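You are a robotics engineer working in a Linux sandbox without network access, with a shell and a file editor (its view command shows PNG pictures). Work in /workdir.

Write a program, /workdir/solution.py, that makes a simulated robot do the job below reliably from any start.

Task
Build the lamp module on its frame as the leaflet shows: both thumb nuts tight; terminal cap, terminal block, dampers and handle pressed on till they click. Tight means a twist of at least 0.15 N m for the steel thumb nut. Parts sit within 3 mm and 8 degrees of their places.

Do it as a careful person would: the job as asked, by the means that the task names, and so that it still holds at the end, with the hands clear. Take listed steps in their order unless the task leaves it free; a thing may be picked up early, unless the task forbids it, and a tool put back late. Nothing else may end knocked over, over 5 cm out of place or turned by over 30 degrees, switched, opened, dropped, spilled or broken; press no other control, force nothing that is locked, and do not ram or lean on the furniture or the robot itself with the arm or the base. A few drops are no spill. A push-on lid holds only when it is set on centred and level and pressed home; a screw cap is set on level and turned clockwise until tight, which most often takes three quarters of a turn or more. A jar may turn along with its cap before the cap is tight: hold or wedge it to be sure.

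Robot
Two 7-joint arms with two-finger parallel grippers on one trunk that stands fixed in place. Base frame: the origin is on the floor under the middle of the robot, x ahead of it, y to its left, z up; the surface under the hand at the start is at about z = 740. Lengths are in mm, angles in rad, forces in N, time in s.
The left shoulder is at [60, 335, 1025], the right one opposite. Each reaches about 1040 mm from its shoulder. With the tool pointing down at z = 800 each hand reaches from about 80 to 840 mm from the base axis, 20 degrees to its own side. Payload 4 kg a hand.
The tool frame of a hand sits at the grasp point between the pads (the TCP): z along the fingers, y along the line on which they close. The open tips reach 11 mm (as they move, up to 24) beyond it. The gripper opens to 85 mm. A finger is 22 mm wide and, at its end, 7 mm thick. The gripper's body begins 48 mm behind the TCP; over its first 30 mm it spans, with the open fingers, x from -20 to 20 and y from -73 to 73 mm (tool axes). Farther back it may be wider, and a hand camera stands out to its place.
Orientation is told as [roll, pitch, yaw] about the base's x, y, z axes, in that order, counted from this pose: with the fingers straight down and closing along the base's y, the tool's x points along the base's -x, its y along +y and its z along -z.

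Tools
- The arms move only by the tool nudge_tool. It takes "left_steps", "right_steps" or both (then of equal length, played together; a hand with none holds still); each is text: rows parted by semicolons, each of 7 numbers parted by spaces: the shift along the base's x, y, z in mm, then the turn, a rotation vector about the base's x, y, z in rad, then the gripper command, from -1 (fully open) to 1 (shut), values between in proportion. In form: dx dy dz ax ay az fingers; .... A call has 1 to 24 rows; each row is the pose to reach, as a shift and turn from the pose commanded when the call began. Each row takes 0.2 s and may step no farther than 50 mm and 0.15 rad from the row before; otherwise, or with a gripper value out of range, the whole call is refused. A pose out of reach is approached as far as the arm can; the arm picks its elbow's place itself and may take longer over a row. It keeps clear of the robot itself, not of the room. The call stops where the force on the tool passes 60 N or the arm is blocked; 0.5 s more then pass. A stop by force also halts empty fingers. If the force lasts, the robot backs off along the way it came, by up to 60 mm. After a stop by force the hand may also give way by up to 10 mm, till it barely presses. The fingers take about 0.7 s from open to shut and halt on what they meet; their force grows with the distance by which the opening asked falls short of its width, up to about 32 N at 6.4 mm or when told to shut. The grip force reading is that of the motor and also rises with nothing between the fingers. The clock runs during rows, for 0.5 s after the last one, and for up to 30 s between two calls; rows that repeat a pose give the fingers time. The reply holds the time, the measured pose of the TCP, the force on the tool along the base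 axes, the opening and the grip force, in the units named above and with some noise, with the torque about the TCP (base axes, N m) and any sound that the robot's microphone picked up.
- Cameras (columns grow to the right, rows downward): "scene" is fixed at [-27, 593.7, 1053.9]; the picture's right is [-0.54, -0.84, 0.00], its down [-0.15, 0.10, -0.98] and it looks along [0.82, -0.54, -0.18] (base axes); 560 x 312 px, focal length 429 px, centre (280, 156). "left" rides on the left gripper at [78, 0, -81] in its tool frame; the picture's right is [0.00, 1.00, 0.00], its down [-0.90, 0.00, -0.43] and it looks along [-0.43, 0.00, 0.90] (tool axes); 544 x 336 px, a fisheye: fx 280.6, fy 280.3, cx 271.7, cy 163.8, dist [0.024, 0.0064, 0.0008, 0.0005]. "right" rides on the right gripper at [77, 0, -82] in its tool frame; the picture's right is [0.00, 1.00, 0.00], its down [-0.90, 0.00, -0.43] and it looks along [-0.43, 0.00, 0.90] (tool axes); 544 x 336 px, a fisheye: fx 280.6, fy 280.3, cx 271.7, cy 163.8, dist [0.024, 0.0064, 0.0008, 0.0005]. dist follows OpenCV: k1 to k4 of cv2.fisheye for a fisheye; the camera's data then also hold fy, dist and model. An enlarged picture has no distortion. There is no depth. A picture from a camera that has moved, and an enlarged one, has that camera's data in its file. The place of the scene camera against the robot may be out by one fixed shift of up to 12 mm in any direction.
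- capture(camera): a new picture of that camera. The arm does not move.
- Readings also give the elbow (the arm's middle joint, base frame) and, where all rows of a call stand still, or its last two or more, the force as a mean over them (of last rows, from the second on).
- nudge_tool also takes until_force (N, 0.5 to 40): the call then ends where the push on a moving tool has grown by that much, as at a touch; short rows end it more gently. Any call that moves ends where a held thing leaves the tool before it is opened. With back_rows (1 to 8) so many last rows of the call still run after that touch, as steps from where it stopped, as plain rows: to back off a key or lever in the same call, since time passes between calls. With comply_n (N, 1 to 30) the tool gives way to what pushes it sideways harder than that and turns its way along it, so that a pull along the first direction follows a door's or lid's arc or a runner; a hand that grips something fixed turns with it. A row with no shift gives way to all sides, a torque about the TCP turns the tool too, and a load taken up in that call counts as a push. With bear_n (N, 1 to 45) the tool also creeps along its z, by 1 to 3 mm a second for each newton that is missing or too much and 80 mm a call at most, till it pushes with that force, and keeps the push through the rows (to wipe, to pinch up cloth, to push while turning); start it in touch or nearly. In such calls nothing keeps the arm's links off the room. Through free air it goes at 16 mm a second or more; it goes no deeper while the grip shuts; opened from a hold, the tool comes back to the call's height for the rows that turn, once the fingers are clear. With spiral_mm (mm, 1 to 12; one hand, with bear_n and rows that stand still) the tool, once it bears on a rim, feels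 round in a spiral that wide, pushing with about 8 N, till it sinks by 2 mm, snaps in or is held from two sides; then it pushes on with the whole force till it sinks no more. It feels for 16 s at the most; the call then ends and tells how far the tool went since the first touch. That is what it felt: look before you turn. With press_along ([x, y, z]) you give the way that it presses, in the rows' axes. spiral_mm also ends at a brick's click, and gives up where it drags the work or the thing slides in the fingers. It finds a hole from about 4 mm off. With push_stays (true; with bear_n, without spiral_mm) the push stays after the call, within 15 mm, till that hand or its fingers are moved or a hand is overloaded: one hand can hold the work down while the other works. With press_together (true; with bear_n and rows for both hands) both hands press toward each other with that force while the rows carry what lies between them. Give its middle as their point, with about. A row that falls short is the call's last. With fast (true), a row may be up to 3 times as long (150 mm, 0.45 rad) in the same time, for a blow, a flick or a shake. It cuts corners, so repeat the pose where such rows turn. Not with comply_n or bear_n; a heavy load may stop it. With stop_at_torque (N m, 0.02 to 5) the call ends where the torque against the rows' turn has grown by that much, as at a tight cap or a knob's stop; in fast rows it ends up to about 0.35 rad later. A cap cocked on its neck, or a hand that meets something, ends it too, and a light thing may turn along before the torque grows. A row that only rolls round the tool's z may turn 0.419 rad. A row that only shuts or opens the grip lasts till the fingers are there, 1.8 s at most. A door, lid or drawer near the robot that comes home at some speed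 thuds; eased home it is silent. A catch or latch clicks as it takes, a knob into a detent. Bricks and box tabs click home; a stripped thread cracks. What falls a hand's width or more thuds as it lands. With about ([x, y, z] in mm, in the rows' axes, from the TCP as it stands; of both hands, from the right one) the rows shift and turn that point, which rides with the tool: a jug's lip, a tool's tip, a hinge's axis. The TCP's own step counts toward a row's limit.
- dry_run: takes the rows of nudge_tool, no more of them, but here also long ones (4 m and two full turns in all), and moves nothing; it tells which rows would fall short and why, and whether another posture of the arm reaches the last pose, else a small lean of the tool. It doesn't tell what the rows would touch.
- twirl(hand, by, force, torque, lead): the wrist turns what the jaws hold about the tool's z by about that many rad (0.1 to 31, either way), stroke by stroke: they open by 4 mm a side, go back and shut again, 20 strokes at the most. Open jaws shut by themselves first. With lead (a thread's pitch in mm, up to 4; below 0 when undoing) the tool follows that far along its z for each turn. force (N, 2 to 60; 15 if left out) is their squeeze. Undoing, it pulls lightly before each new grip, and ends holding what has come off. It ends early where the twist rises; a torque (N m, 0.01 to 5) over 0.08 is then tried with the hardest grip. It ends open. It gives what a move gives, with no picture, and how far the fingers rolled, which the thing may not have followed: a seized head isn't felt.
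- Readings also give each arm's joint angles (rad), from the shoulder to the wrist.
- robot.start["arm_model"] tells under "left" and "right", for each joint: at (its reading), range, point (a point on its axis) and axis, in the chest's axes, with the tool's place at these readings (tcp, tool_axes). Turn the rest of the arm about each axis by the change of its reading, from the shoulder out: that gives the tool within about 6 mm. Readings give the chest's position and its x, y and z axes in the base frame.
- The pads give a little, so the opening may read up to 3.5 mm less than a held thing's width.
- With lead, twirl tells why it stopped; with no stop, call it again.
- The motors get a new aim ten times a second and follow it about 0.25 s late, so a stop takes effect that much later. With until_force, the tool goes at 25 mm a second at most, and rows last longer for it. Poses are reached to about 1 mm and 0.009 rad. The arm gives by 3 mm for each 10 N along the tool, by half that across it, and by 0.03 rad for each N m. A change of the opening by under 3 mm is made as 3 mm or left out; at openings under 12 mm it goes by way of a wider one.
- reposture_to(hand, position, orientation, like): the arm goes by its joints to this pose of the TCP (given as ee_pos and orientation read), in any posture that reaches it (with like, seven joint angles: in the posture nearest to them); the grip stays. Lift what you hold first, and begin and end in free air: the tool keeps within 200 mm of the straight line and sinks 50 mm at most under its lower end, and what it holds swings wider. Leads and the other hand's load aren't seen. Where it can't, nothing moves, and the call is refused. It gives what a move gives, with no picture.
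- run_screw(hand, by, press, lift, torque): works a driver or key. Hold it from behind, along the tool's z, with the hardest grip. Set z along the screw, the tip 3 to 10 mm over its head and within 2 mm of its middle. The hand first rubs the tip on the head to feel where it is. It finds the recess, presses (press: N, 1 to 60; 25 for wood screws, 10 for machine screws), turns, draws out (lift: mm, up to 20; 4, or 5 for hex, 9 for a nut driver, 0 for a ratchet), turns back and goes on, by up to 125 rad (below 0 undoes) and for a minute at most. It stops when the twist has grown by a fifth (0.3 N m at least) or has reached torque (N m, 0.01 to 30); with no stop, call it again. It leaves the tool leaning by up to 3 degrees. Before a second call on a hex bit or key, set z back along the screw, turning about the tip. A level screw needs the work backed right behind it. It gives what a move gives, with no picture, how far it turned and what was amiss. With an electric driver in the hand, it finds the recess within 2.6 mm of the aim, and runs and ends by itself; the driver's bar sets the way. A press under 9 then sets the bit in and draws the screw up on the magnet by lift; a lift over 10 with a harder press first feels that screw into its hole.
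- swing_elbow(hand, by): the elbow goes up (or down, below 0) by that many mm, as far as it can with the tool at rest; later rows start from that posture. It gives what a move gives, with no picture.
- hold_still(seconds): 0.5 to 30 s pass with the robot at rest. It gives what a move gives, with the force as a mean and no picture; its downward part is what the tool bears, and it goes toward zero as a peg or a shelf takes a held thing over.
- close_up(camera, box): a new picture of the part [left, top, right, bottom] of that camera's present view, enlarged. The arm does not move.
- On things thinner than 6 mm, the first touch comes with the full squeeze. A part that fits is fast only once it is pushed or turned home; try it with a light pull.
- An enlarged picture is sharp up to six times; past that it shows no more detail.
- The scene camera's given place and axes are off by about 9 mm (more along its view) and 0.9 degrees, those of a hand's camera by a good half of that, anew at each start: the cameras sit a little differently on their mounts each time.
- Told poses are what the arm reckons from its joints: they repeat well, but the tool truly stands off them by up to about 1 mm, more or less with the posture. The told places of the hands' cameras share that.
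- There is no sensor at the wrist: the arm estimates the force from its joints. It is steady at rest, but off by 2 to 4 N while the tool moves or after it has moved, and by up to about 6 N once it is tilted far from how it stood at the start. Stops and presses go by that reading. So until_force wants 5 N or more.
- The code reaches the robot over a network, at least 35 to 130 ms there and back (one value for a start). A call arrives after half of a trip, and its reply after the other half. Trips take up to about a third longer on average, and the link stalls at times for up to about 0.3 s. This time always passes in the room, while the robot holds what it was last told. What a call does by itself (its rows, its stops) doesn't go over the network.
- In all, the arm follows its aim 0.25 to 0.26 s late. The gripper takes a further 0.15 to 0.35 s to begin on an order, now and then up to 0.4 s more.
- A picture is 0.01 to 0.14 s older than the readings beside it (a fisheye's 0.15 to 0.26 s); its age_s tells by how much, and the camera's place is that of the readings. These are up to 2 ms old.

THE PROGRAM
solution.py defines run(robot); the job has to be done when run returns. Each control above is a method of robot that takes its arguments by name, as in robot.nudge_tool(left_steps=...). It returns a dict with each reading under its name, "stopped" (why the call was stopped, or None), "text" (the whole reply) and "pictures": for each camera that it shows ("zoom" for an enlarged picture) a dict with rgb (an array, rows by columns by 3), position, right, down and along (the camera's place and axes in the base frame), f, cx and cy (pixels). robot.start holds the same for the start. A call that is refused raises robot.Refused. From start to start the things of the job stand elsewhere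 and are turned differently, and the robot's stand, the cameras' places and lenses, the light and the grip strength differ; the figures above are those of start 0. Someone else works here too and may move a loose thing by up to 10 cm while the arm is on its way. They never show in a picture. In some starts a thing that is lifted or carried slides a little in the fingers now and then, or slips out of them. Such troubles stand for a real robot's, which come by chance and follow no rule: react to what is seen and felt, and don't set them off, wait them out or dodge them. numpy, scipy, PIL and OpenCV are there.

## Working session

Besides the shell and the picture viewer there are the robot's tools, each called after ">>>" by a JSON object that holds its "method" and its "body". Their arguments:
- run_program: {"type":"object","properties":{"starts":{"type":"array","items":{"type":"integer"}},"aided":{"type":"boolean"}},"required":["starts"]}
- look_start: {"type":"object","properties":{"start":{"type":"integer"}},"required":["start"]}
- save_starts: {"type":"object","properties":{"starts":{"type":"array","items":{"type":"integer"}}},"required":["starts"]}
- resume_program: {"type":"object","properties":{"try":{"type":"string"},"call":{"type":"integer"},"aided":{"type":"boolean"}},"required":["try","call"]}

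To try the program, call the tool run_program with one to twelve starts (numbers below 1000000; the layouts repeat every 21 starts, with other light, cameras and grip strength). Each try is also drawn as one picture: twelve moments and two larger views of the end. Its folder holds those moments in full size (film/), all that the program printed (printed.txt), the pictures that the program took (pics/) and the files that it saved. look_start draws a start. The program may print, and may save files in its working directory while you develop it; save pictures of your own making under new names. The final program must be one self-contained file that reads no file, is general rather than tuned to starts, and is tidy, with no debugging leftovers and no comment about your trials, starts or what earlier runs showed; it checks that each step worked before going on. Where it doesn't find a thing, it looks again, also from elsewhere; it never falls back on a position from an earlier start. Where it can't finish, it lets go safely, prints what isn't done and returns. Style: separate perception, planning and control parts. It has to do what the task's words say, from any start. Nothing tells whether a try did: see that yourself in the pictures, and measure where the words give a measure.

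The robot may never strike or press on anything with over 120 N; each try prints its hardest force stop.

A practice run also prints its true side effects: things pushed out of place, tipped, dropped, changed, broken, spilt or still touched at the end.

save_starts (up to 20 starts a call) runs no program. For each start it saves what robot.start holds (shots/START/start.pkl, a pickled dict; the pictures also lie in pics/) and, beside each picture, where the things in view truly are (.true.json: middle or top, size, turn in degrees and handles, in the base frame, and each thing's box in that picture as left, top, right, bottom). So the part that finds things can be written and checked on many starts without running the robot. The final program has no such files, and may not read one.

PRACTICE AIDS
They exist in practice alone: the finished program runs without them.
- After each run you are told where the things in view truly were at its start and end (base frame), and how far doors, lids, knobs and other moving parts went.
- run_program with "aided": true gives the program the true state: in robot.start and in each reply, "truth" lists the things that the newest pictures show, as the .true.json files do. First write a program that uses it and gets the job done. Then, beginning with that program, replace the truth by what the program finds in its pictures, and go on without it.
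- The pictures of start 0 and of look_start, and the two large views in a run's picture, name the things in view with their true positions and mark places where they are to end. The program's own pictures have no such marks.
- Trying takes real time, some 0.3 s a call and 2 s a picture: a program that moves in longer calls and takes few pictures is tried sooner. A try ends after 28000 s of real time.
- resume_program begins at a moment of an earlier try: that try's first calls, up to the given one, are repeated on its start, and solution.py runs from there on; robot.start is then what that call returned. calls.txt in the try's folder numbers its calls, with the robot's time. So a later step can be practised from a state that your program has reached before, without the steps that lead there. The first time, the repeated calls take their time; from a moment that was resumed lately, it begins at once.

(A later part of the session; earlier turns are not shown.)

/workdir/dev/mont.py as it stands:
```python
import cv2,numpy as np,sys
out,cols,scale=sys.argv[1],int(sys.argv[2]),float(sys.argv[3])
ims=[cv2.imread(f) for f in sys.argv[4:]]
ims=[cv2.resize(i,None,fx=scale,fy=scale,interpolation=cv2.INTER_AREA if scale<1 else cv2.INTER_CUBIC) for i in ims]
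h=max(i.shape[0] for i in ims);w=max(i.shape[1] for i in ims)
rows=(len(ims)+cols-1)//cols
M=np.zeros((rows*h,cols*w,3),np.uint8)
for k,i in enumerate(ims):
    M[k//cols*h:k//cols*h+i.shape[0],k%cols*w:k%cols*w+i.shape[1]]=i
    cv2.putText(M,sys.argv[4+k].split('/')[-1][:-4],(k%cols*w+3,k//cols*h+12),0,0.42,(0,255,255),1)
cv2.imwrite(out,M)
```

```bash
cd /workdir; f=runs/015_start0/all.txt; awk -F'[# ]' '$2>=245 && $2<=285' $f | cut -c1-420 | grep -v hold_ | head -40; grep -v "fit@" runs/015_start0/log.txt | sed -n 1,110p | cut -c1-230
```

```text
#245 t=344.1 l nudge {} pos=[470.1, 430.2, 930.9] yaw=2.756 F=[0.2, -2.1, 1.5] T=[0.31, 0.25, -0.18] gap=28.0 []
#246 t=346.1 r nudge {} pos=[469.9, -429.3, 930.7] yaw=-2.752 F=[-0.3, 0.8, -0.4] T=[-0.06, -0.15, 0.03] gap=0.0 []
#247 t=351.5 r nudge {} pos=[624.1, -31.8, 877.8] yaw=1.747 F=[-0.1, 1.5, -1.2] T=[-0.1, -0.16, 0.06] gap=0.0 []
#248 t=353.1 r nudge {} pos=[631.2, -16.6, 795.2] yaw=1.653 F=[1.0, 2.0, -1.7] T=[0.05, 0.03, 0.14] gap=0.0 []
#249 t=355.4 r nudge {'until_force': 6} pos=[631.0, -16.7, 780.2] yaw=1.653 F=[-0.1, 0.7, 0.3] T=[-0.05, -0.03, 0.13] gap=0.0 ["stopped in row 8 (right hand): the force on the tool changed by as much as was asked; the commanded pose now lies on the row's lin"]
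#250 t=357.3 r nudge {'bear_n': 15, 'press_along': [0, 0, -1], 'push_stays': True} pos=[631.2, -16.6, 779.8] yaw=1.66 F=[-4.3, -2.6, 14.7] T=[0.0, 0.11, 0.17] gap=0.0 []
#251 t=358.1 l nudge {} pos=[470.1, 429.7, 931.0] yaw=2.754 F=[-0.5, -0.8, 1.2] T=[0.23, 0.08, 0.04] gap=28.0 []
#252 t=361.9 l nudge {} pos=[682.6, 100.0, 856.7] yaw=1.389 F=[0.0, -1.4, 0.5] T=[0.15, 0.06, 0.05] gap=28.0 []
#256 t=364.6 l nudge {} pos=[684.2, 100.7, 837.6] yaw=1.389 F=[-0.7, -1.8, 1.1] T=[0.38, 0.07, 0.03] gap=28.0 []
#257 t=366.4 l nudge {'until_force': 10} pos=[683.6, 99.8, 817.3] yaw=1.389 F=[0.3, -1.5, 3.4] T=[0.2, 0.23, 0.23] gap=28.0 []
#258 t=368.8 l nudge {} pos=[684.6, 100.3, 817.0] yaw=0.689 F=[-0.3, -1.4, 1.5] T=[0.11, -0.06, 0.0] gap=28.0 []
#259 t=372.6 l nudge {} pos=[684.3, 100.7, 817.5] yaw=2.091 F=[0.3, 0.6, 1.0] T=[-0.08, -0.35, -0.11] gap=22.8 []
#260 t=375.2 l nudge {} pos=[683.8, 100.5, 817.5] yaw=0.686 F=[0.9, 1.3, 1.1] T=[-0.02, -0.13, -0.17] gap=22.8 []
#261 t=376.8 l nudge {} pos=[682.8, 99.8, 817.4] yaw=0.683 F=[-0.4, -0.1, 2.3] T=[0.07, -0.11, -0.03] gap=27.6 []
#262 t=380.6 l nudge {} pos=[684.3, 100.9, 817.6] yaw=2.089 F=[-1.2, 0.5, 1.7] T=[0.18, -0.19, 0.04] gap=21.2 []
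#263 t=383.2 l nudge {} pos=[683.9, 100.9, 817.3] yaw=0.686 F=[1.1, 1.1, 2.6] T=[0.11, -0.1, 0.01] gap=21.2 []
#264 t=384.5 l nudge {} pos=[683.2, 100.1, 816.6] yaw=0.686 F=[-1.1, -1.1, 1.2] T=[0.23, 0.13, -0.06] gap=28.4 []
#265 t=388.3 l nudge {} pos=[684.8, 100.6, 817.3] yaw=2.096 F=[1.0, -0.2, 0.4] T=[0.2, -0.18, -0.01] gap=22.4 []
#266 t=390.9 l nudge {} pos=[682.7, 100.4, 817.3] yaw=0.682 F=[-0.8, 1.5, 0.9] T=[0.16, 0.14, -0.06] gap=22.0 []
#267 t=392.2 l nudge {} pos=[682.8, 99.0, 817.6] yaw=0.682 F=[-0.3, -0.4, 1.4] T=[0.01, 0.23, -0.04] gap=28.0 []
#268 t=396.0 l nudge {} pos=[684.2, 101.4, 817.4] yaw=2.09 F=[0.3, 0.8, 1.7] T=[-0.26, -0.03, -0.08] gap=22.8 []
#269 t=398.6 l nudge {} pos=[683.7, 101.3, 817.2] yaw=0.691 F=[-1.2, 2.9, 4.0] T=[0.07, 0.16, -0.07] gap=22.8 []
#270 t=399.9 l nudge {} pos=[683.3, 99.7, 817.3] yaw=0.691 F=[-0.9, -1.2, 1.7] T=[0.15, 0.17, -0.11] gap=27.6 []
#271 t=403.5 l nudge {} pos=[684.6, 100.7, 817.7] yaw=2.091 F=[1.2, -0.3, 2.1] T=[0.1, 0.08, -0.03] gap=22.8 []
#272 t=406.2 l nudge {} pos=[683.1, 100.8, 817.3] yaw=0.681 F=[-1.2, 2.4, 4.3] T=[0.15, 0.18, -0.04] gap=22.8 []
#273 t=407.8 l nudge {} pos=[683.4, 100.3, 816.8] yaw=0.686 F=[-0.4, -0.4, 1.6] T=[0.08, 0.19, 0.1] gap=28.0 []
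#274 t=411.6 l nudge {} pos=[685.0, 100.2, 818.4] yaw=2.089 F=[0.4, -0.1, 2.6] T=[-0.03, -0.45, -0.05] gap=22.4 []
#275 t=414.4 l nudge {} pos=[683.2, 101.3, 817.8] yaw=0.686 F=[0.9, -0.2, 5.0] T=[0.1, 0.15, 0.08] gap=21.2 []
#276 t=415.6 l nudge {} pos=[682.4, 100.2, 816.0] yaw=0.684 F=[0.0, -1.6, 0.5] T=[0.17, 0.12, 0.09] gap=28.4 []
#277 t=419.5 l nudge {} pos=[684.5, 101.1, 817.7] yaw=2.096 F=[0.6, 1.9, 2.6] T=[-0.06, -0.02, -0.08] gap=22.4 []
#278 t=422.1 l nudge {} pos=[682.5, 100.5, 817.6] yaw=0.679 F=[-1.2, 1.8, 4.2] T=[0.12, 0.12, -0.12] gap=21.2 []
#279 t=423.4 l nudge {} pos=[682.8, 99.3, 816.7] yaw=0.683 F=[0.1, -0.6, 2.0] T=[0.08, 0.11, -0.14] gap=28.4 []
#280 t=427.2 l nudge {} pos=[684.2, 101.2, 817.4] yaw=2.095 F=[0.1, -0.3, 1.3] T=[-0.06, -0.33, 0.02] gap=22.4 []
#281 t=429.8 l nudge {} pos=[683.2, 101.2, 817.4] yaw=0.684 F=[0.7, 2.6, 1.2] T=[-0.01, 0.12, 0.02] gap=22.4 []
#282 t=431.1 l nudge {} pos=[683.2, 99.7, 817.5] yaw=0.684 F=[-1.7, 0.0, 1.4] T=[0.23, -0.17, -0.04] gap=28.4 []
  CALIBRATE #0 t=0
  CALIBRATE #2 t=7
  calibrate -> 0.91
  CALIBRATE #10 t=20
  calibrate -> 0.84
SURVEY #16 t=25
    seen frame 717,63; holder 738,-238; screen 736,-218; card 745,-292; screen 732,-183; duct 741,-255; damper 633,-126; cap 845,162; damper 576,-91; plate 792,351; handle 557,-155; lamp 688,227; glass 589,194; block 802,-67; nut 
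survey -> ()
  LEVEL #44 t=55
  DRAW_FRAME #52 t=74
  GRIP #52 t=74 frame(716.41 62.57 740.00 | -0.000 0.001 -1.751) plan[left w58.2 tip[-25.   0.  18.] lean0.00 c2.0]
  grip -> (left frame(25.06 -0.01 37.53 | 0.001 0.003 -0.515))
  LET_GO #62 t=91 left .
MOUNT #67 t=96 front glass (0.00 0.00 6.00 | 0.000 0.000 0.000)
  GRIP #67 t=96 front glass(589.10 194.11 739.48 | 0.000 0.000 0.514) plan[left w32 tip[0.  0.  4.5] lean0.00 c2.0]
  grip -> (left front glass(0.35 -0.01 27.47 | -0.001 -0.004 2.828))
  INSERT #76 t=108 left front glass(0.35 -0.01 27.47 | -0.001 -0.004 2.828) (0.00 -0.00 6.00 | 0.000 0.000 3.142)
    line_up [-0.96 -0.77  0.34] -> [ 0.34 -0.07 -0.46] [ 0.    -0.001 -0.006] in 3
    line_up [-0.06  0.23 -4.46] -> [-0.06  0.23 -4.46] [0.002 0.    0.002] in 0
      #95 t=134.6 l nudge {'until_force': 8} pos=[676.3, 62.6, 774.0] yaw=1.388 F=[-0.1, -0.5, 3.7] T=[0.2, 0.2, 0.05] gap=32.0 ["stopped in row 9 (left hand): the force on the tool changed by as much as was asked; the commanded p
  insert -> 0.54
  LET_GO #95 t=135 left .
  MOUNTED front glass (0.07 0.31 0.06 | -0.006 -0.000 -0.003)
MOUNT #101 t=140 lamp (0.00 0.00 19.70 | 0.000 0.000 0.000)
  GRIP #101 t=140 lamp(688.16 226.54 739.81 | -0.000 0.000 1.338) plan[left w18 tip[ 0.   0.  33.5] lean0.00 c1.1]
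  grip -> (left lamp(-0.08 -0.02 59.06 | 0.002 -0.005 -0.729))
  INSERT #110 t=151 left lamp(-0.08 -0.02 59.06 | 0.002 -0.005 -0.729) (0.00 -0.00 19.70 | 0.000 0.000 0.000)
    line_up [0.59 0.21 0.5 ] -> [0.19 0.21 0.3 ] [ 0.001 -0.004  0.004] in 3
  insert -> 0.50
  LET_GO #124 t=173 left .
  MOUNTED lamp (-0.03 0.52 0.71 | 0.001 0.005 -0.000)
MOUNT #130 t=178 vent screen (0.00 -35.50 6.00 | 0.000 0.000 0.000)
  GRIP #130 t=178 vent screen(735.92 -218.20 747.94 | -0.000 -0.000 0.116) plan[right w40 tip[ 0.  -4.  19.5] lean0.18 c2.5]
  grip -> (right vent screen(0.67 0.43 42.56 | 0.177 0.001 1.582))
  INSERT #140 t=197 right vent screen(0.67 0.43 42.56 | 0.177 0.001 1.582) (0.00 -35.50 6.00 | 0.000 0.000 0.000)
    line_up [0.09 0.37 0.37] -> [-0.21  0.17  0.37] [ 0.001 -0.     0.004] in 3
  insert -> -1.53
  LET_GO #155 t=221 right .
  MOUNTED vent screen (-0.03 0.18 -0.57 | -0.001 -0.002 -0.002)
MOUNT #161 t=226 vent screen (0.00 35.50 6.00 | 0.000 0.000 0.000)
  GRIP #161 t=226 vent screen(731.76 -183.24 747.88 | -0.000 -0.000 0.119) plan[right w40 tip[-0.  8. 21.] lean0.27 c3.0]
  grip -> (right vent screen(-14.40 0.15 41.22 | 0.266 -0.002 1.558))
  INSERT #171 t=242 right vent screen(-14.40 0.15 41.22 | 0.266 -0.002 1.558) (0.00 35.50 6.00 | 0.000 -0.000 0.000)
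    line_up [-0.06  0.01  0.05] -> [-0.06  0.01  0.05] [-0.    -0.001  0.004] in 0
  insert -> -0.15
  LET_GO #183 t=261 right .
  MOUNTED vent screen (-0.11 -0.62 -0.24 | -0.004 -0.009 -0.013)
MOUNT #189 t=266 clamp plate (0.00 0.00 25.70 | 0.000 0.000 0.000)
  GRIP #189 t=266 clamp plate(792.04 351.45 739.29 | 0.000 0.000 2.147) plan[left w58 tip[0. 0. 8.] lean0.18 c2.6]
  grip -> (left clamp plate(-2.00 -0.00 27.91 | 0.187 -0.007 -0.067))
  INSERT #199 t=283 left clamp plate(-2.00 -0.00 27.91 | 0.187 -0.007 -0.067) (-0.00 -0.00 29.70 | -0.000 0.000 3.142)
    line_up [ 0.17 -0.26  0.73] -> [-0.03  0.04  0.33] [-0.001 -0.     0.001] in 2
  insert -> -2.18
  LET_GO #212 t=303 left .
  MOUNTED clamp plate (-0.21 -0.21 -0.14 | 0.005 -0.000 -0.003)
MOUNT #218 t=308 thumb nut (-38.00 0.00 28.30 | 0.000 0.000 0.000)
  GRIP #218 t=308 thumb nut(536.27 167.59 739.93 | 0.000 -0.000 0.000) plan[left w22.6 tip[ 0.   0.  19.5] lean0.00 c1.1]
  grip -> (left thumb nut(0.07 0.63 44.45 | 0.002 -0.026 -2.977))
  INSERT #227 t=320 left thumb nut(0.07 0.63 44.45 | 0.002 -0.026 -2.977) (-38.00 -0.00 28.30 | -0.000 -0.000 3.142)
    line_up [ 0.15  0.03 -0.18] -> [ 0.15  0.03 -0.18] [0.004 0.    0.001] in 0
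      #238 t=334.4 l nudge {'until_force': 8} pos=[682.8, 100.3, 818.0] yaw=1.393 F=[-0.5, -1.1, 4.4] T=[0.07, 0.16, -0.03] gap=22.8 ["stopped in row 14 (left hand): the force on the tool changed by as much as was asked; the comma
  insert -> 4.92
  LET_GO #238 t=334 left .
  MOUNTED thumb nut (0.03 -0.01 5.06 | -0.002 0.001 0.000)
  SCREW_DOWN #244 t=339 thumb nut(682.97 99.71 772.97 | 0.002 0.004 -1.753) (-38.00 0.00 28.30 | 0.000 0.000 0.000)
      #249 t=355.4 r nudge {'until_force': 6} pos=[631.0, -16.7, 780.2] yaw=1.653 F=[-0.1, 0.7, 0.3] T=[-0.05, -0.03, 0.13] gap=0.0 ["stopped in row 8 (right hand): the force on the tool changed by as much as was asked; the comman
      #367 t=622.6 l nudge {'stop_at_torque': 0.3} pos=[682.9, 102.6, 812.7] yaw=1.066 F=[0.7, 0.3, 1.0] T=[-0.25, 0.09, -0.01] gap=21.2 ['stopped in row 16 (left hand): the torque grew by the amount asked; the commanded pose is n
      #374 t=632.0 l nudge {'stop_at_torque': 0.3} pos=[683.5, 103.2, 811.6] yaw=1.824 F=[0.4, -1.4, 2.7] T=[0.0, 0.09, -0.22] gap=21.2 ['stopped in row 6 (left hand): the torque grew by the amount asked; the commanded pose is now
      #381 t=640.7 l nudge {'stop_at_torque': 0.3} pos=[683.5, 103.6, 812.2] yaw=1.831 F=[-0.9, -1.5, 1.5] T=[0.15, -0.16, -0.04] gap=21.2 ['stopped in row 6 (left hand): the torque grew by the amount asked; the commanded pose is 
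  LET_GO #384 t=645 left .
!! TROUBLE #389 in screw_down: the right hand fell short
SURVEY #392 t=657
    seen frame 677,66; holder 737,-239; card 744,-293; duct 739,-256; damper 633,-126; cap 845,162; damper 576,-91; handle 557,-155; block 802,-67; nut 712,386 missing ['thumb nut']
    seen frame 677,66; holder 737,-239; card 744,-293; duct 739,-256; cap 845,162; damper 633,-126; damper 577,-91; handle 557,-156; block 803,-67; nut 711,386 missing ['thumb nut']
survey -> (thumb nut)
MOUNT #473 t=748 thumb nut (-38.00 0.00 28.30 | 0.000 0.000 0.000)
  GRIP #473 t=748 thumb nut(711.22 386.07 739.97 | 0.000 -0.000 0.000) plan[left w22.6 tip[ 0.   0.  19.5] lean0.00 c1.1]
  grip -> (left thumb nut(-0.04 0.05 44.17 | 0.004 -0.007 -2.179))
  INSERT #482 t=764 left thumb nut(-0.04 0.05 44.17 | 0.004 -0.007 -2.179) (-38.00 0.00 28.30 | -0.000 -0.000 3.142)
      #489 t=774.2 l nudge {'until_force': 10} pos=[683.5, 103.4, 842.5] yaw=1.41 F=[-0.7, -0.3, 3.4] T=[0.13, -0.1, -0.06] gap=22.8 ["stopped in row 4 (left hand): the force on the tool changed by as much as was asked; the comman
!! TROUBLE #489 in insert: the left hand was stopped: stopped in row 4 (left hand): the force on the tool changed by as much as was asked; the commanded pose now lies on the row's line, as far along as the tool got
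SURVEY #492 t=778
    seen frame 677,66; holder 737,-239; card 744,-293; duct 740,-256; cap 845,162; damper 634,-126; damper 576,-91; handle 557,-155; block 802,-67 missing ['thumb nut']
    seen frame 677,66; holder 737,-239; card 744,-293; duct 740,-256; cap 845,162; damper 577,-91; damper 634,-126; handle 557,-156; block 803,-67 missing ['thumb nut']
survey -> (thumb nut)
MOUNT #572 t=866 thumb nut (-38.00 0.00 28.30 | 0.000 0.000 0.000)
!! TROUBLE #572 in mount: no thumb nut is seen within reach
SURVEY #574 t=872
    seen frame 677,66; holder 737,-239; card 744,-293; duct 740,-256; cap 845,162; damper 633,-126; damper 576,-90; handle 557,-155; block 802,-67 missing ['thumb nut']
    seen frame 677,66; holder 737,-239; card 744,-293; duct 740,-256; cap 845,162; damper 633,-126; damper 577,-91; handle 557,-156; block 803,-67 missing ['thumb nut']
survey -> (thumb nut)
```

```bash
cd /workdir; for s in 3 15 18; do echo == $s; grep -v "fit@" runs/015_start$s/log.txt | grep -v "^  GRIP\|LET_GO\|CALIB\|  INSERT" | sed -n 1,75p | cut -c1-200 | sed 's/stopped in row/ST/; s/: the force on the tool changed.*//' | awk '/SURVEY/{n++} n<3'; done
```

```text
== 3
  calibrate -> 0.88
  calibrate -> 0.85
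SURVEY #16 t=24
    seen frame 683,63; holder 767,-237; screen 762,-218; duct 771,-255; card 780,-291; screen 754,-184; damper 591,6; cap 795,149; damper 545,-121; nut 532,266; plate 713,362; handle 628,-259; lamp 69
survey -> ()
  LEVEL #44 t=52
  DRAW_FRAME #52 t=69
  grip -> (left frame(24.88 -0.08 37.68 | -0.003 0.003 1.456))
MOUNT #67 t=88 front glass (0.00 0.00 6.00 | 0.000 0.000 0.000)
  grip -> (left front glass(0.01 0.01 28.22 | 0.006 -0.002 -0.723))
    line_up [ 0.05 -0.49  0.93] -> [0.05 0.31 0.43] [-0.001  0.002 -0.002] in 3
  insert -> 0.43
  MOUNTED front glass (0.45 0.03 0.25 | -0.004 -0.003 -0.006)
MOUNT #96 t=124 lamp (0.00 0.00 19.70 | 0.000 0.000 0.000)
  grip -> (left lamp(-0.16 -0.18 58.45 | -0.000 0.003 -1.405))
    line_up [ 0.24  0.23 -0.21] -> [-0.26  0.03 -0.11] [ 0.003  0.002 -0.   ] in 3
  insert -> 0.29
  MOUNTED lamp (0.06 -0.27 0.89 | 0.002 0.004 -0.001)
MOUNT #125 t=161 vent screen (0.00 -35.50 6.00 | 0.000 0.000 0.000)
  grip -> (right vent screen(7.26 -0.53 36.31 | 0.004 0.001 1.979))
    line_up [ 0.37 -0.56  0.06] -> [-0.13 -0.16 -0.24] [-0.002 -0.001  0.004] in 3
  insert -> -0.24
  MOUNTED vent screen (0.17 0.10 -0.55 | 0.001 0.002 0.001)
MOUNT #155 t=204 vent screen (0.00 35.50 6.00 | 0.000 0.000 0.000)
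  grip -> (right vent screen(-13.74 0.59 41.10 | 0.264 0.003 1.590))
    line_up [-1.3   0.39 -1.43] -> [ 0.1   0.29 -0.03] [-0.002  0.002 -0.004] in 3
      #178 t=238.8 r nudge {'until_force': 8} pos=[713.5, 51.4, 798.0] yaw=3.063 F=[-0.7, 2.1, -1.5] T=[-0.26, 0.01, -0.2] gap=40.0 ["ST 14 (right hand)
    line_up [ 0.47 -0.41  0.21] -> [-0.53 -0.01 -0.09] [ 0.     0.003 -0.003] in 3
      #186 t=251.3 r nudge {'until_force': 8} pos=[713.6, 51.2, 798.2] yaw=3.062 F=[0.6, 1.0, -0.2] T=[-0.01, 0.29, -0.05] gap=40.0 ["ST 14 (right hand)
    line_up [ 0.98 -0.12 -0.35] -> [ 0.68 -0.22  0.25] [ 0.002  0.    -0.004] in 3
      #194 t=263.6 r nudge {'until_force': 8} pos=[715.5, 50.5, 799.1] yaw=3.065 F=[-0.6, -2.1, -0.1] T=[0.14, 0.03, -0.02] gap=40.0 ["ST 13 (right hand)
  insert -> 8.95
  MOUNTED vent screen (0.37 -0.58 -0.14 | -0.002 -0.007 -0.014)
MOUNT #201 t=271 clamp plate (0.00 0.00 25.70 | 0.000 0.000 0.000)
  grip -> (left clamp plate(-0.87 -0.11 29.90 | 0.101 -0.001 -0.013))
    line_up [ 0.47 -0.2   0.07] -> [0.07 0.4  0.57] [-0.001  0.    -0.002] in 3
  insert -> -1.93
  MOUNTED clamp plate (0.23 0.46 0.21 | 0.000 0.005 -0.005)
MOUNT #231 t=313 thumb nut (-38.00 0.00 28.30 | 0.000 0.000 0.000)
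  grip -> (left thumb nut(-0.43 0.14 44.28 | -0.002 -0.001 1.239))
    line_up [-0.02  0.4  -0.72] -> [-0.12  0.    0.28] [-0.002  0.005  0.   ] in 1
      #252 t=340.7 l nudge {'until_force': 8} pos=[679.0, 92.3, 818.0] yaw=1.463 F=[0.8, 1.4, 2.1] T=[-0.38, 0.13, 0.32] gap=21.2 ["ST 15 (left hand)
  insert -> 5.28
  MOUNTED thumb nut (0.06 0.12 5.12 | -0.003 -0.001 0.000)
  SCREW_DOWN #258 t=345 thumb nut(679.35 92.25 773.32 | -0.001 0.004 -1.675) (-38.00 0.00 28.30 | 0.000 0.000 0.000)
      #263 t=361.6 r nudge {'until_force': 6} pos=[634.2, -27.2, 779.3] yaw=1.471 F=[-0.8, 0.2, 1.8] T=[-0.2, 0.15, 0.05] gap=0.0 ["ST 8 (right hand)
      #384 t=629.5 l nudge {'stop_at_torque': 0.3} pos=[678.1, 95.2, 812.5] yaw=1.169 F=[1.4, 2.3, 0.5] T=[-0.53, 0.36, 0.18] gap=21.2 ['ST 16 (left hand): the torque grew by the amount as
      #391 t=638.0 l nudge {'stop_at_torque': 0.3} pos=[679.0, 96.3, 811.8] yaw=1.955 F=[1.8, 0.2, -0.5] T=[-0.25, 0.28, 0.16] gap=21.2 ['ST 4 (left hand): the torque grew by the amount as
      #398 t=645.4 l nudge {'stop_at_torque': 0.3} pos=[679.2, 96.0, 812.0] yaw=1.827 F=[1.0, 2.4, -0.6] T=[-0.38, 0.25, 0.39] gap=21.6 ['ST 6 (left hand): the torque grew by the amount as
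!! TROUBLE #406 in screw_down: the right hand fell short
SURVEY #409 t=661
    seen frame 676,59; holder 767,-237; card 780,-290; duct 771,-254; damper 591,5; cap 795,149; damper 546,-121; handle 628,-259; block 658,-76; nut 629,375 missing ['thumb nut']
    seen frame 676,59; holder 767,-237; duct 771,-255; card 779,-290; damper 546,-121; cap 795,149; damper 591,5; handle 628,-258; nut 629,375; block 658,-76 missing ['thumb nut']
survey -> (thumb nut)
MOUNT #490 t=746 thumb nut (-38.00 0.00 28.30 | 0.000 0.000 0.000)
!! TROUBLE #494 in grip: the thumb nut is not where it was
== 15
  calibrate -> 0.89
  calibrate -> 0.87
SURVEY #16 t=25
    seen frame 726,63; holder 756,-203; screen 752,-148; screen 754,-183; card 760,-258; duct 757,-222; damper 569,21; damper 556,-121; cap 698,253; plate 824,322; handle 555,-215; lamp 752,204; block
survey -> ()
  LEVEL #44 t=55
  DRAW_FRAME #52 t=72
  grip -> (left frame(27.46 0.03 37.47 | 0.001 -0.002 0.673))
MOUNT #67 t=93 front glass (0.00 0.00 6.00 | 0.000 0.000 0.000)
  grip -> (left front glass(-4.52 0.13 27.90 | 0.179 -0.007 -0.070))
    line_up [-0.1  -0.67 -0.19] -> [ 0.1   0.13 -0.29] [-0.002  0.004 -0.007] in 3
  insert -> 0.10
  MOUNTED front glass (-0.04 0.40 0.05 | -0.000 -0.000 0.006)
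MOUNT #96 t=131 lamp (0.00 0.00 19.70 | 0.000 0.000 0.000)
  grip -> (left lamp(-3.51 -0.08 59.68 | 0.090 0.001 1.609))
    line_up [-0.52  0.35  0.18] -> [ 0.38  0.25 -0.02] [-0.001  0.005  0.   ] in 3
  insert -> 0.40
  MOUNTED lamp (-0.39 0.01 0.80 | 0.001 0.002 -0.001)
MOUNT #125 t=170 vent screen (0.00 -35.50 6.00 | 0.000 0.000 0.000)
  grip -> (right vent screen(-0.58 -0.44 42.04 | 0.182 -0.001 1.562))
    line_up [-0.13  0.32  0.95] -> [-0.23  0.02 -0.15] [ 0.001 -0.001  0.001] in 3
  insert -> 0.03
  MOUNTED vent screen (0.05 0.11 -0.40 | 0.002 -0.003 -0.008)
MOUNT #155 t=216 vent screen (0.00 35.50 6.00 | 0.000 0.000 0.000)
  grip -> (right vent screen(-14.62 0.38 38.95 | 0.352 -0.007 1.534))
    line_up [-1.01  0.73 -0.2 ] -> [ 0.59  0.33 -0.4 ] [-0.003  0.001  0.004] in 3
      #178 t=252.6 r nudge {'until_force': 8} pos=[731.4, 47.3, 797.6] yaw=-2.925 F=[1.0, 0.4, 1.4] T=[0.2, 0.22, 0.09] gap=40.0 ["ST 11 (right hand)
    line_up [0.62 0.33 0.77] -> [ 0.02  0.03 -0.43] [-0.002 -0.005  0.001] in 1
      #184 t=261.1 r nudge {'until_force': 8} pos=[731.0, 47.8, 796.6] yaw=-2.918 F=[1.3, 0.0, 0.9] T=[0.07, 0.06, 0.02] gap=40.0 ["ST 11 (right hand)
    line_up [-0.59  0.22  0.33] -> [0.21 0.02 0.03] [ 0.    -0.005  0.001] in 1
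      #190 t=269.9 r nudge {'until_force': 8} pos=[731.1, 47.8, 797.1] yaw=-2.918 F=[-0.2, -0.3, 0.3] T=[0.24, -0.03, 0.02] gap=40.0 ["ST 13 (right hand)
  insert -> 8.74
  MOUNTED vent screen (0.44 -0.33 4.39 | -0.008 -0.001 -0.040)
MOUNT #197 t=277 clamp plate (0.00 0.00 25.70 | 0.000 0.000 0.000)
  grip -> (left clamp plate(-7.52 -0.13 26.05 | 0.439 0.027 0.125))
    line_up [-0.08  0.46  0.78] -> [ 0.12  0.26 -0.42] [ 0.001 -0.003  0.004] in 3
    line_up [-0.35 -0.92 -4.06] -> [ 0.15  0.18 -0.26] [ 0.004 -0.005  0.005] in 1
  insert -> -1.66
  MOUNTED clamp plate (0.51 -0.70 -0.17 | 0.008 -0.001 0.002)
MOUNT #234 t=335 thumb nut (-38.00 0.00 28.30 | 0.000 0.000 0.000)
  grip -> (left thumb nut(0.62 0.26 43.70 | -0.006 -0.003 0.957))
    line_up [ 0.43 -0.02  1.06] -> [ 0.23 -0.02 -0.54] [-0.004  0.002 -0.002] in 1
      #255 t=364.2 l nudge {'until_force': 8} pos=[688.5, 79.7, 817.3] yaw=1.792 F=[1.5, -0.3, 0.0] T=[-0.02, 0.09, -0.04] gap=22.7 ["ST 16 (left hand)
  insert -> 5.06
  MOUNTED thumb nut (0.22 -0.01 5.65 | 0.001 -0.001 -0.000)
  SCREW_DOWN #261 t=369 thumb nut(688.61 79.36 773.72 | -0.001 -0.001 -1.348) (-38.00 0.00 28.30 | 0.000 0.000 0.000)
      #266 t=384.6 r nudge {'until_force': 6} pos=[681.7, -48.5, 781.2] yaw=1.545 F=[1.6, 0.3, 2.8] T=[-0.34, 0.05, 0.11] gap=0.0 ["ST 8 (right hand)
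      #383 t=642.7 l nudge {'stop_at_torque': 0.3} pos=[687.6, 81.3, 812.3] yaw=1.274 F=[0.7, -0.2, -0.4] T=[-0.25, -0.14, -0.02] gap=21.9 ['ST 19 (left hand): the torque grew by the amoun
      #390 t=651.9 l nudge {'stop_at_torque': 0.3} pos=[687.3, 81.9, 812.0] yaw=2.148 F=[3.3, 1.2, 1.8] T=[-0.23, 0.12, -0.08] gap=21.3 ['ST 7 (left hand): the torque grew by the amount as
      #404 t=674.4 l nudge {'stop_at_torque': 0.3} pos=[688.1, 81.7, 812.1] yaw=2.311 F=[0.2, -0.2, 0.0] T=[-0.16, -0.3, -0.19] gap=21.3 ['ST 4 (left hand): the torque grew by the amount a
!! TROUBLE #412 in screw_down: the right hand fell short
SURVEY #415 t=690
    seen frame 698,45; holder 756,-203; card 760,-258; duct 757,-222; damper 569,21; damper 556,-121; cap 698,253; handle 556,-215; block 799,-79; nut 728,382 missing ['thumb nut']
    seen frame 698,45; holder 756,-203; card 760,-258; duct 757,-222; damper 569,21; cap 698,253; damper 556,-122; handle 556,-215; block 800,-80; nut 728,382 missing ['thumb nut']
survey -> (thumb nut)
MOUNT #495 t=778 thumb nut (-38.00 0.00 28.30 | 0.000 0.000 0.000)
  grip -> (left thumb nut(0.14 0.15 45.12 | -0.001 -0.001 1.546))
      #511 t=804.5 l nudge {'until_force': 10} pos=[689.0, 80.5, 843.6] yaw=1.813 F=[-0.3, 1.0, -0.6] T=[-0.18, -0.13, 0.09] gap=21.3 ["ST 5 (left hand)
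!! TROUBLE #511 in insert: the left hand was stopped: ST 5 (left hand)
== 18
  calibrate -> 0.75
  calibrate -> 0.88
SURVEY #16 t=24
    seen frame 657,29; holder 762,-164; screen 765,-145; screen 770,-110; card 754,-219; duct 759,-183; damper 577,-116; damper 555,8; cap 724,189; handle 630,-241; plate 746,284; nut 611,274; nut 673
survey -> ()
  LEVEL #44 t=54
  DRAW_FRAME #52 t=71
  grip -> (left frame(25.11 0.41 37.98 | -0.002 -0.000 -2.769))
MOUNT #67 t=93 front glass (0.00 0.00 6.00 | 0.000 0.000 0.000)
  grip -> (left front glass(0.05 0.13 28.53 | 0.001 -0.001 -1.983))
    line_up [-0.61  0.57  0.22] -> [-0.01 -0.23  0.22] [-0.004 -0.001  0.006] in 2
  insert -> 0.22
  MOUNTED front glass (0.11 -0.19 0.31 | -0.004 0.001 -0.006)
MOUNT #95 t=127 lamp (0.00 0.00 19.70 | 0.000 0.000 0.000)
  grip -> (left lamp(-12.00 0.51 58.67 | 0.268 -0.008 0.468))
    line_up [ 0.88 -0.49  0.14] -> [-0.02 -0.39 -0.16] [0.001 0.006 0.   ] in 3
      #118 t=161.0 l nudge {'until_force': 8} pos=[653.9, 38.3, 821.0] yaw=2.58 F=[-1.5, -1.5, 3.3] T=[0.19, -0.11, 0.1] gap=18.0 ["ST 12 (left hand)
  insert -> 1.07
  MOUNTED lamp (0.06 -0.45 0.87 | -0.000 0.002 0.002)
MOUNT #124 t=166 vent screen (0.00 -35.50 6.00 | 0.000 0.000 0.000)
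  grip -> (right vent screen(-8.94 -0.09 39.85 | 0.435 0.003 1.579))
    line_up [ 0.1   0.11 -0.31] -> [ 0.1   0.11 -0.31] [ 0.003 -0.002  0.004] in 0
  insert -> -1.31
  MOUNTED vent screen (-0.02 0.23 -0.67 | -0.001 -0.005 -0.003)
MOUNT #152 t=206 vent screen (0.00 35.50 6.00 | 0.000 0.000 0.000)
  grip -> (right vent screen(-13.90 -0.34 41.48 | 0.269 -0.005 1.534))
    line_up [ 0.23  0.94 -0.04] -> [ 0.23 -0.46  0.46] [-0.002 -0.003  0.002] in 3
      #175 t=242.7 r nudge {'until_force': 8} pos=[694.7, 34.1, 797.9] yaw=3.098 F=[-1.0, 0.0, -0.1] T=[0.01, -0.04, 0.0] gap=40.0 ["ST 13 (right hand)
    line_up [ 0.36 -0.58  0.64] -> [0.06 0.12 0.24] [ 0.002 -0.001  0.001] in 3
      #183 t=255.2 r nudge {'until_force': 8} pos=[694.9, 34.5, 798.1] yaw=3.098 F=[-1.8, 1.8, 0.1] T=[-0.35, -0.15, -0.15] gap=40.0 ["ST 12 (right hand)
    line_up [ 0.29 -0.2   0.02] -> [ 0.09 -0.   -0.58] [-0.005  0.003  0.003] in 1
      #189 t=263.5 r nudge {'until_force': 8} pos=[694.7, 34.2, 798.2] yaw=3.094 F=[-1.6, 0.2, -0.9] T=[-0.27, -0.09, 0.11] gap=40.0 ["ST 11 (right hand)
  insert -> 9.13
  MOUNTED vent screen (0.24 -0.75 -0.27 | 0.000 -0.013 -0.019)
MOUNT #196 t=271 clamp plate (0.00 0.00 25.70 | 0.000 0.000 0.000)
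  grip -> (left clamp plate(-1.33 0.02 28.61 | 0.090 -0.003 -0.060))
    line_up [0.04 0.07 1.38] -> [0.04 0.07 1.38] [ 0.004 -0.006  0.003] in 0
  insert -> -1.01
  MOUNTED clamp plate (0.21 -0.30 -0.06 | 0.001 -0.004 -0.003)
MOUNT #223 t=308 thumb nut (-38.00 0.00 28.30 | 0.000 0.000 0.000)
  grip -> (left thumb nut(-0.29 -0.13 43.39 | -0.006 0.000 -0.078))
    line_up [-0.14 -0.33  0.22] -> [0.06 0.17 0.02] [ 0.001 -0.008  0.002] in 2
      #245 t=338.1 l nudge {'until_force': 8} pos=[658.5, 74.6, 817.4] yaw=1.533 F=[-0.5, -2.2, 1.5] T=[0.23, -0.08, -0.07] gap=21.1 ["ST 15 (left hand)
  insert -> 4.93
  MOUNTED thumb nut (0.33 0.11 5.74 | -0.001 -0.001 -0.000)
  SCREW_DOWN #251 t=343 thumb nut(658.00 74.48 773.92 | -0.001 0.003 -1.604) (-38.00 0.00 28.30 | 0.000 0.000 0.000)
      #256 t=359.2 r nudge {'until_force': 6} pos=[621.4, -48.5, 780.3] yaw=1.544 F=[0.1, 0.8, 0.5] T=[-0.09, -0.07, 0.1] gap=0.0 ["ST 8 (right hand)
      #370 t=609.6 l nudge {'stop_at_torque': 0.3} pos=[657.9, 78.2, 813.1] yaw=0.865 F=[-0.4, -1.9, -0.4] T=[0.02, -0.29, -0.14] gap=21.1 ['ST 20 (left hand): the torque grew by the amoun
      #377 t=618.0 l nudge {'stop_at_torque': 0.3} pos=[657.6, 78.4, 812.4] yaw=2.108 F=[-1.3, -0.6, -0.1] T=[-0.25, 0.02, 0.0] gap=22.3 ['ST 3 (left hand): the torque grew by the amount a
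      #384 t=624.4 l nudge {'stop_at_torque': 0.3} pos=[659.1, 77.8, 811.7] yaw=2.131 F=[-1.1, -1.2, 0.7] T=[-0.04, -0.25, 0.04] gap=21.6 ['ST 3 (left hand): the torque grew by the amount 
!! TROUBLE #392 in screw_down: the right hand fell short
SURVEY #395 t=640
    seen frame 658,39; holder 762,-165; card 754,-220; duct 759,-183; damper 554,8; damper 577,-116; cap 724,189; handle 630,-241; block 800,-47; nut 673,341 missing ['thumb nut']
    seen frame 658,39; holder 762,-164; card 754,-220; duct 759,-183; damper 577,-116; cap 724,189; damper 554,8; handle 630,-241; nut 673,341; block 799,-46 missing ['thumb nut']
survey -> (thumb nut)
MOUNT #475 t=726 thumb nut (-38.00 0.00 28.30 | 0.000 0.000 0.000)
  grip -> (left thumb nut(-0.35 -0.01 44.00 | -0.012 0.008 -1.178))
      #491 t=752.3 l nudge {'until_force': 10} pos=[659.6, 76.8, 842.5] yaw=1.546 F=[-0.1, -2.3, 1.3] T=[0.32, 0.05, 0.04] gap=21.1 ["ST 4 (left hand)
!! TROUBLE #491 in insert: the left hand was stopped: ST 4 (left hand)
```

```bash
cd /workdir; sed -n '/MOUNT #152/,/MOUNT #196/p' runs/015_start18/log.txt | cut -c1-190; ls runs/015_start18/o01[5-9]*
```

```text
MOUNT #152 t=206 vent screen (0.00 35.50 6.00 | 0.000 0.000 0.000)
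  GRIP #152 t=206 vent screen(769.59 -110.15 747.48 | 0.000 -0.000 -0.147) plan[right w40 tip[-0.  8. 21.] lean0.27 c3.4]
      fit@156 screen (769.88 -109.75 747.57 | 0.000 -0.003 -0.142) d=[0.28 0.39 0.1 ] turn=[ 0.003 -0.     0.005] s=0.84
      fit@161 screen (769.80 -109.98 747.56 | -0.002 -0.003 -0.144) d=[-0.07 -0.22 -0.02] turn=[-0.    -0.002 -0.002] s=0.76
  grip -> (right vent screen(-13.90 -0.34 41.48 | 0.269 -0.005 1.534))
  INSERT #161 t=221 right vent screen(-13.90 -0.34 41.48 | 0.269 -0.005 1.534) (0.00 35.50 6.00 | -0.000 -0.000 0.000)
      fit@165 screen (692.41 34.51 840.32 | 0.006 0.013 -1.608) d=[ 0.36 -0.41  0.05] turn=[-0.012  0.003  0.007] s=0.86
      fit@165 screen (691.09 34.69 836.42 | -0.012 0.002 -1.613) d=[-0.97 -0.22 -3.84] turn=[-0.    -0.014  0.003] s=0.91
      fit@166 frame (658.33 36.51 739.86 | 0.001 -0.002 -1.600) d=[ 1.17  0.39 -0.14] turn=[0.002 0.001 0.012] s=0.63
      fit@170 screen (693.53 35.62 759.48 | -0.004 0.001 -1.597) d=[ 0.02 -0.04 -0.05] turn=[-0.005 -0.002  0.003] s=0.81
      fit@170 screen (692.27 35.85 755.63 | -0.022 -0.011 -1.602) d=[-1.25  0.18 -3.9 ] turn=[ 0.007 -0.02  -0.002] s=0.87
      fit@171 frame (657.78 35.83 739.85 | 0.001 -0.001 -1.595) d=[-0.55 -0.69 -0.15] turn=[0.001 0.001 0.005] s=0.64
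    line_up [ 0.23  0.94 -0.04] -> [ 0.23 -0.46  0.46] [-0.002 -0.003  0.002] in 3
      #175 t=242.7 r nudge {'until_force': 8} pos=[694.7, 34.1, 797.9] yaw=3.098 F=[-1.0, 0.0, -0.1] T=[0.01, -0.04, 0.0] gap=40.0 ["stopped in row 13 (right hand): the force on the tool cha
      fit@178 screen (693.81 34.55 759.93 | 0.000 -0.003 -1.599) d=[-0.01 -0.04 -0.04] turn=[-0.004  0.     0.001] s=0.83
      fit@178 screen (700.39 34.68 756.84 | -0.340 0.003 -1.605) d=[ 6.57  0.09 -3.12] turn=[-0.009 -0.346 -0.006] s=0.69
      fit@179 frame (658.06 36.09 739.74 | 0.001 -0.000 -1.596) d=[ 0.28  0.27 -0.26] turn=[ 0.     0.001 -0.001] s=0.63
    line_up [ 0.36 -0.58  0.64] -> [0.06 0.12 0.24] [ 0.002 -0.001  0.001] in 3
      #183 t=255.2 r nudge {'until_force': 8} pos=[694.9, 34.5, 798.1] yaw=3.098 F=[-1.8, 1.8, 0.1] T=[-0.35, -0.15, -0.15] gap=40.0 ["stopped in row 12 (right hand): the force on the tool c
      fit@186 screen (693.98 34.84 759.87 | 0.001 0.003 -1.596) d=[-0.01 -0.01 -0.03] turn=[-0.002  0.     0.001] s=0.78
      fit@186 screen (700.66 34.93 757.53 | -0.328 0.007 -1.602) d=[ 6.67  0.08 -2.38] turn=[-0.006 -0.334 -0.004] s=0.67
      fit@187 frame (658.14 36.10 739.91 | 0.001 -0.000 -1.593) d=[ 0.08  0.   -0.09] turn=[0.    0.001 0.003] s=0.66
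    line_up [ 0.29 -0.2   0.02] -> [ 0.09 -0.   -0.58] [-0.005  0.003  0.003] in 1
      #189 t=263.5 r nudge {'until_force': 8} pos=[694.7, 34.2, 798.2] yaw=3.094 F=[-1.6, 0.2, -0.9] T=[-0.27, -0.09, 0.11] gap=40.0 ["stopped in row 11 (right hand): the force on the tool c
  insert -> 9.13
  LET_GO #190 t=266 right .
      fit@195 frame (658.08 36.33 739.74 | 0.000 -0.001 -1.594) d=[-0.06  0.23 -0.26] turn=[ 0.001  0.    -0.   ] s=0.67
      fit@196 screen (692.82 35.28 745.46 | -0.013 -0.000 -1.613) d=[-0.75 -0.22 -0.27] turn=[-0.    -0.013 -0.019] s=0.81
  MOUNTED vent screen (0.24 -0.75 -0.27 | 0.000 -0.013 -0.019)
MOUNT #196 t=271 clamp plate (0.00 0.00 25.70 | 0.000 0.000 0.000)
runs/015_start18/o0151_frame.jpg
runs/015_start18/o0152_screen.jpg
runs/015_start18/o0156_screen.jpg
runs/015_start18/o0161_screen.jpg
runs/015_start18/o0165_screen.jpg
runs/015_start18/o0166_frame.jpg
runs/015_start18/o0170_screen.jpg
runs/015_start18/o0171_frame.jpg
runs/015_start18/o0178_screen.jpg
runs/015_start18/o0179_frame.jpg
runs/015_start18/o0186_screen.jpg
runs/015_start18/o0187_frame.jpg
runs/015_start18/o0195_frame.jpg
runs/015_start18/o0196_screen.jpg
```

```bash
cd /workdir; r=runs/015_start18; python3 dev/mont.py /tmp/m.png 3 1 $r/o0161_screen.jpg $r/o0170_screen.jpg $r/o0171_frame.jpg $r/o0178_screen.jpg $r/o0195_frame.jpg $r/o0196_screen.jpg
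```

```text
(no output)
```

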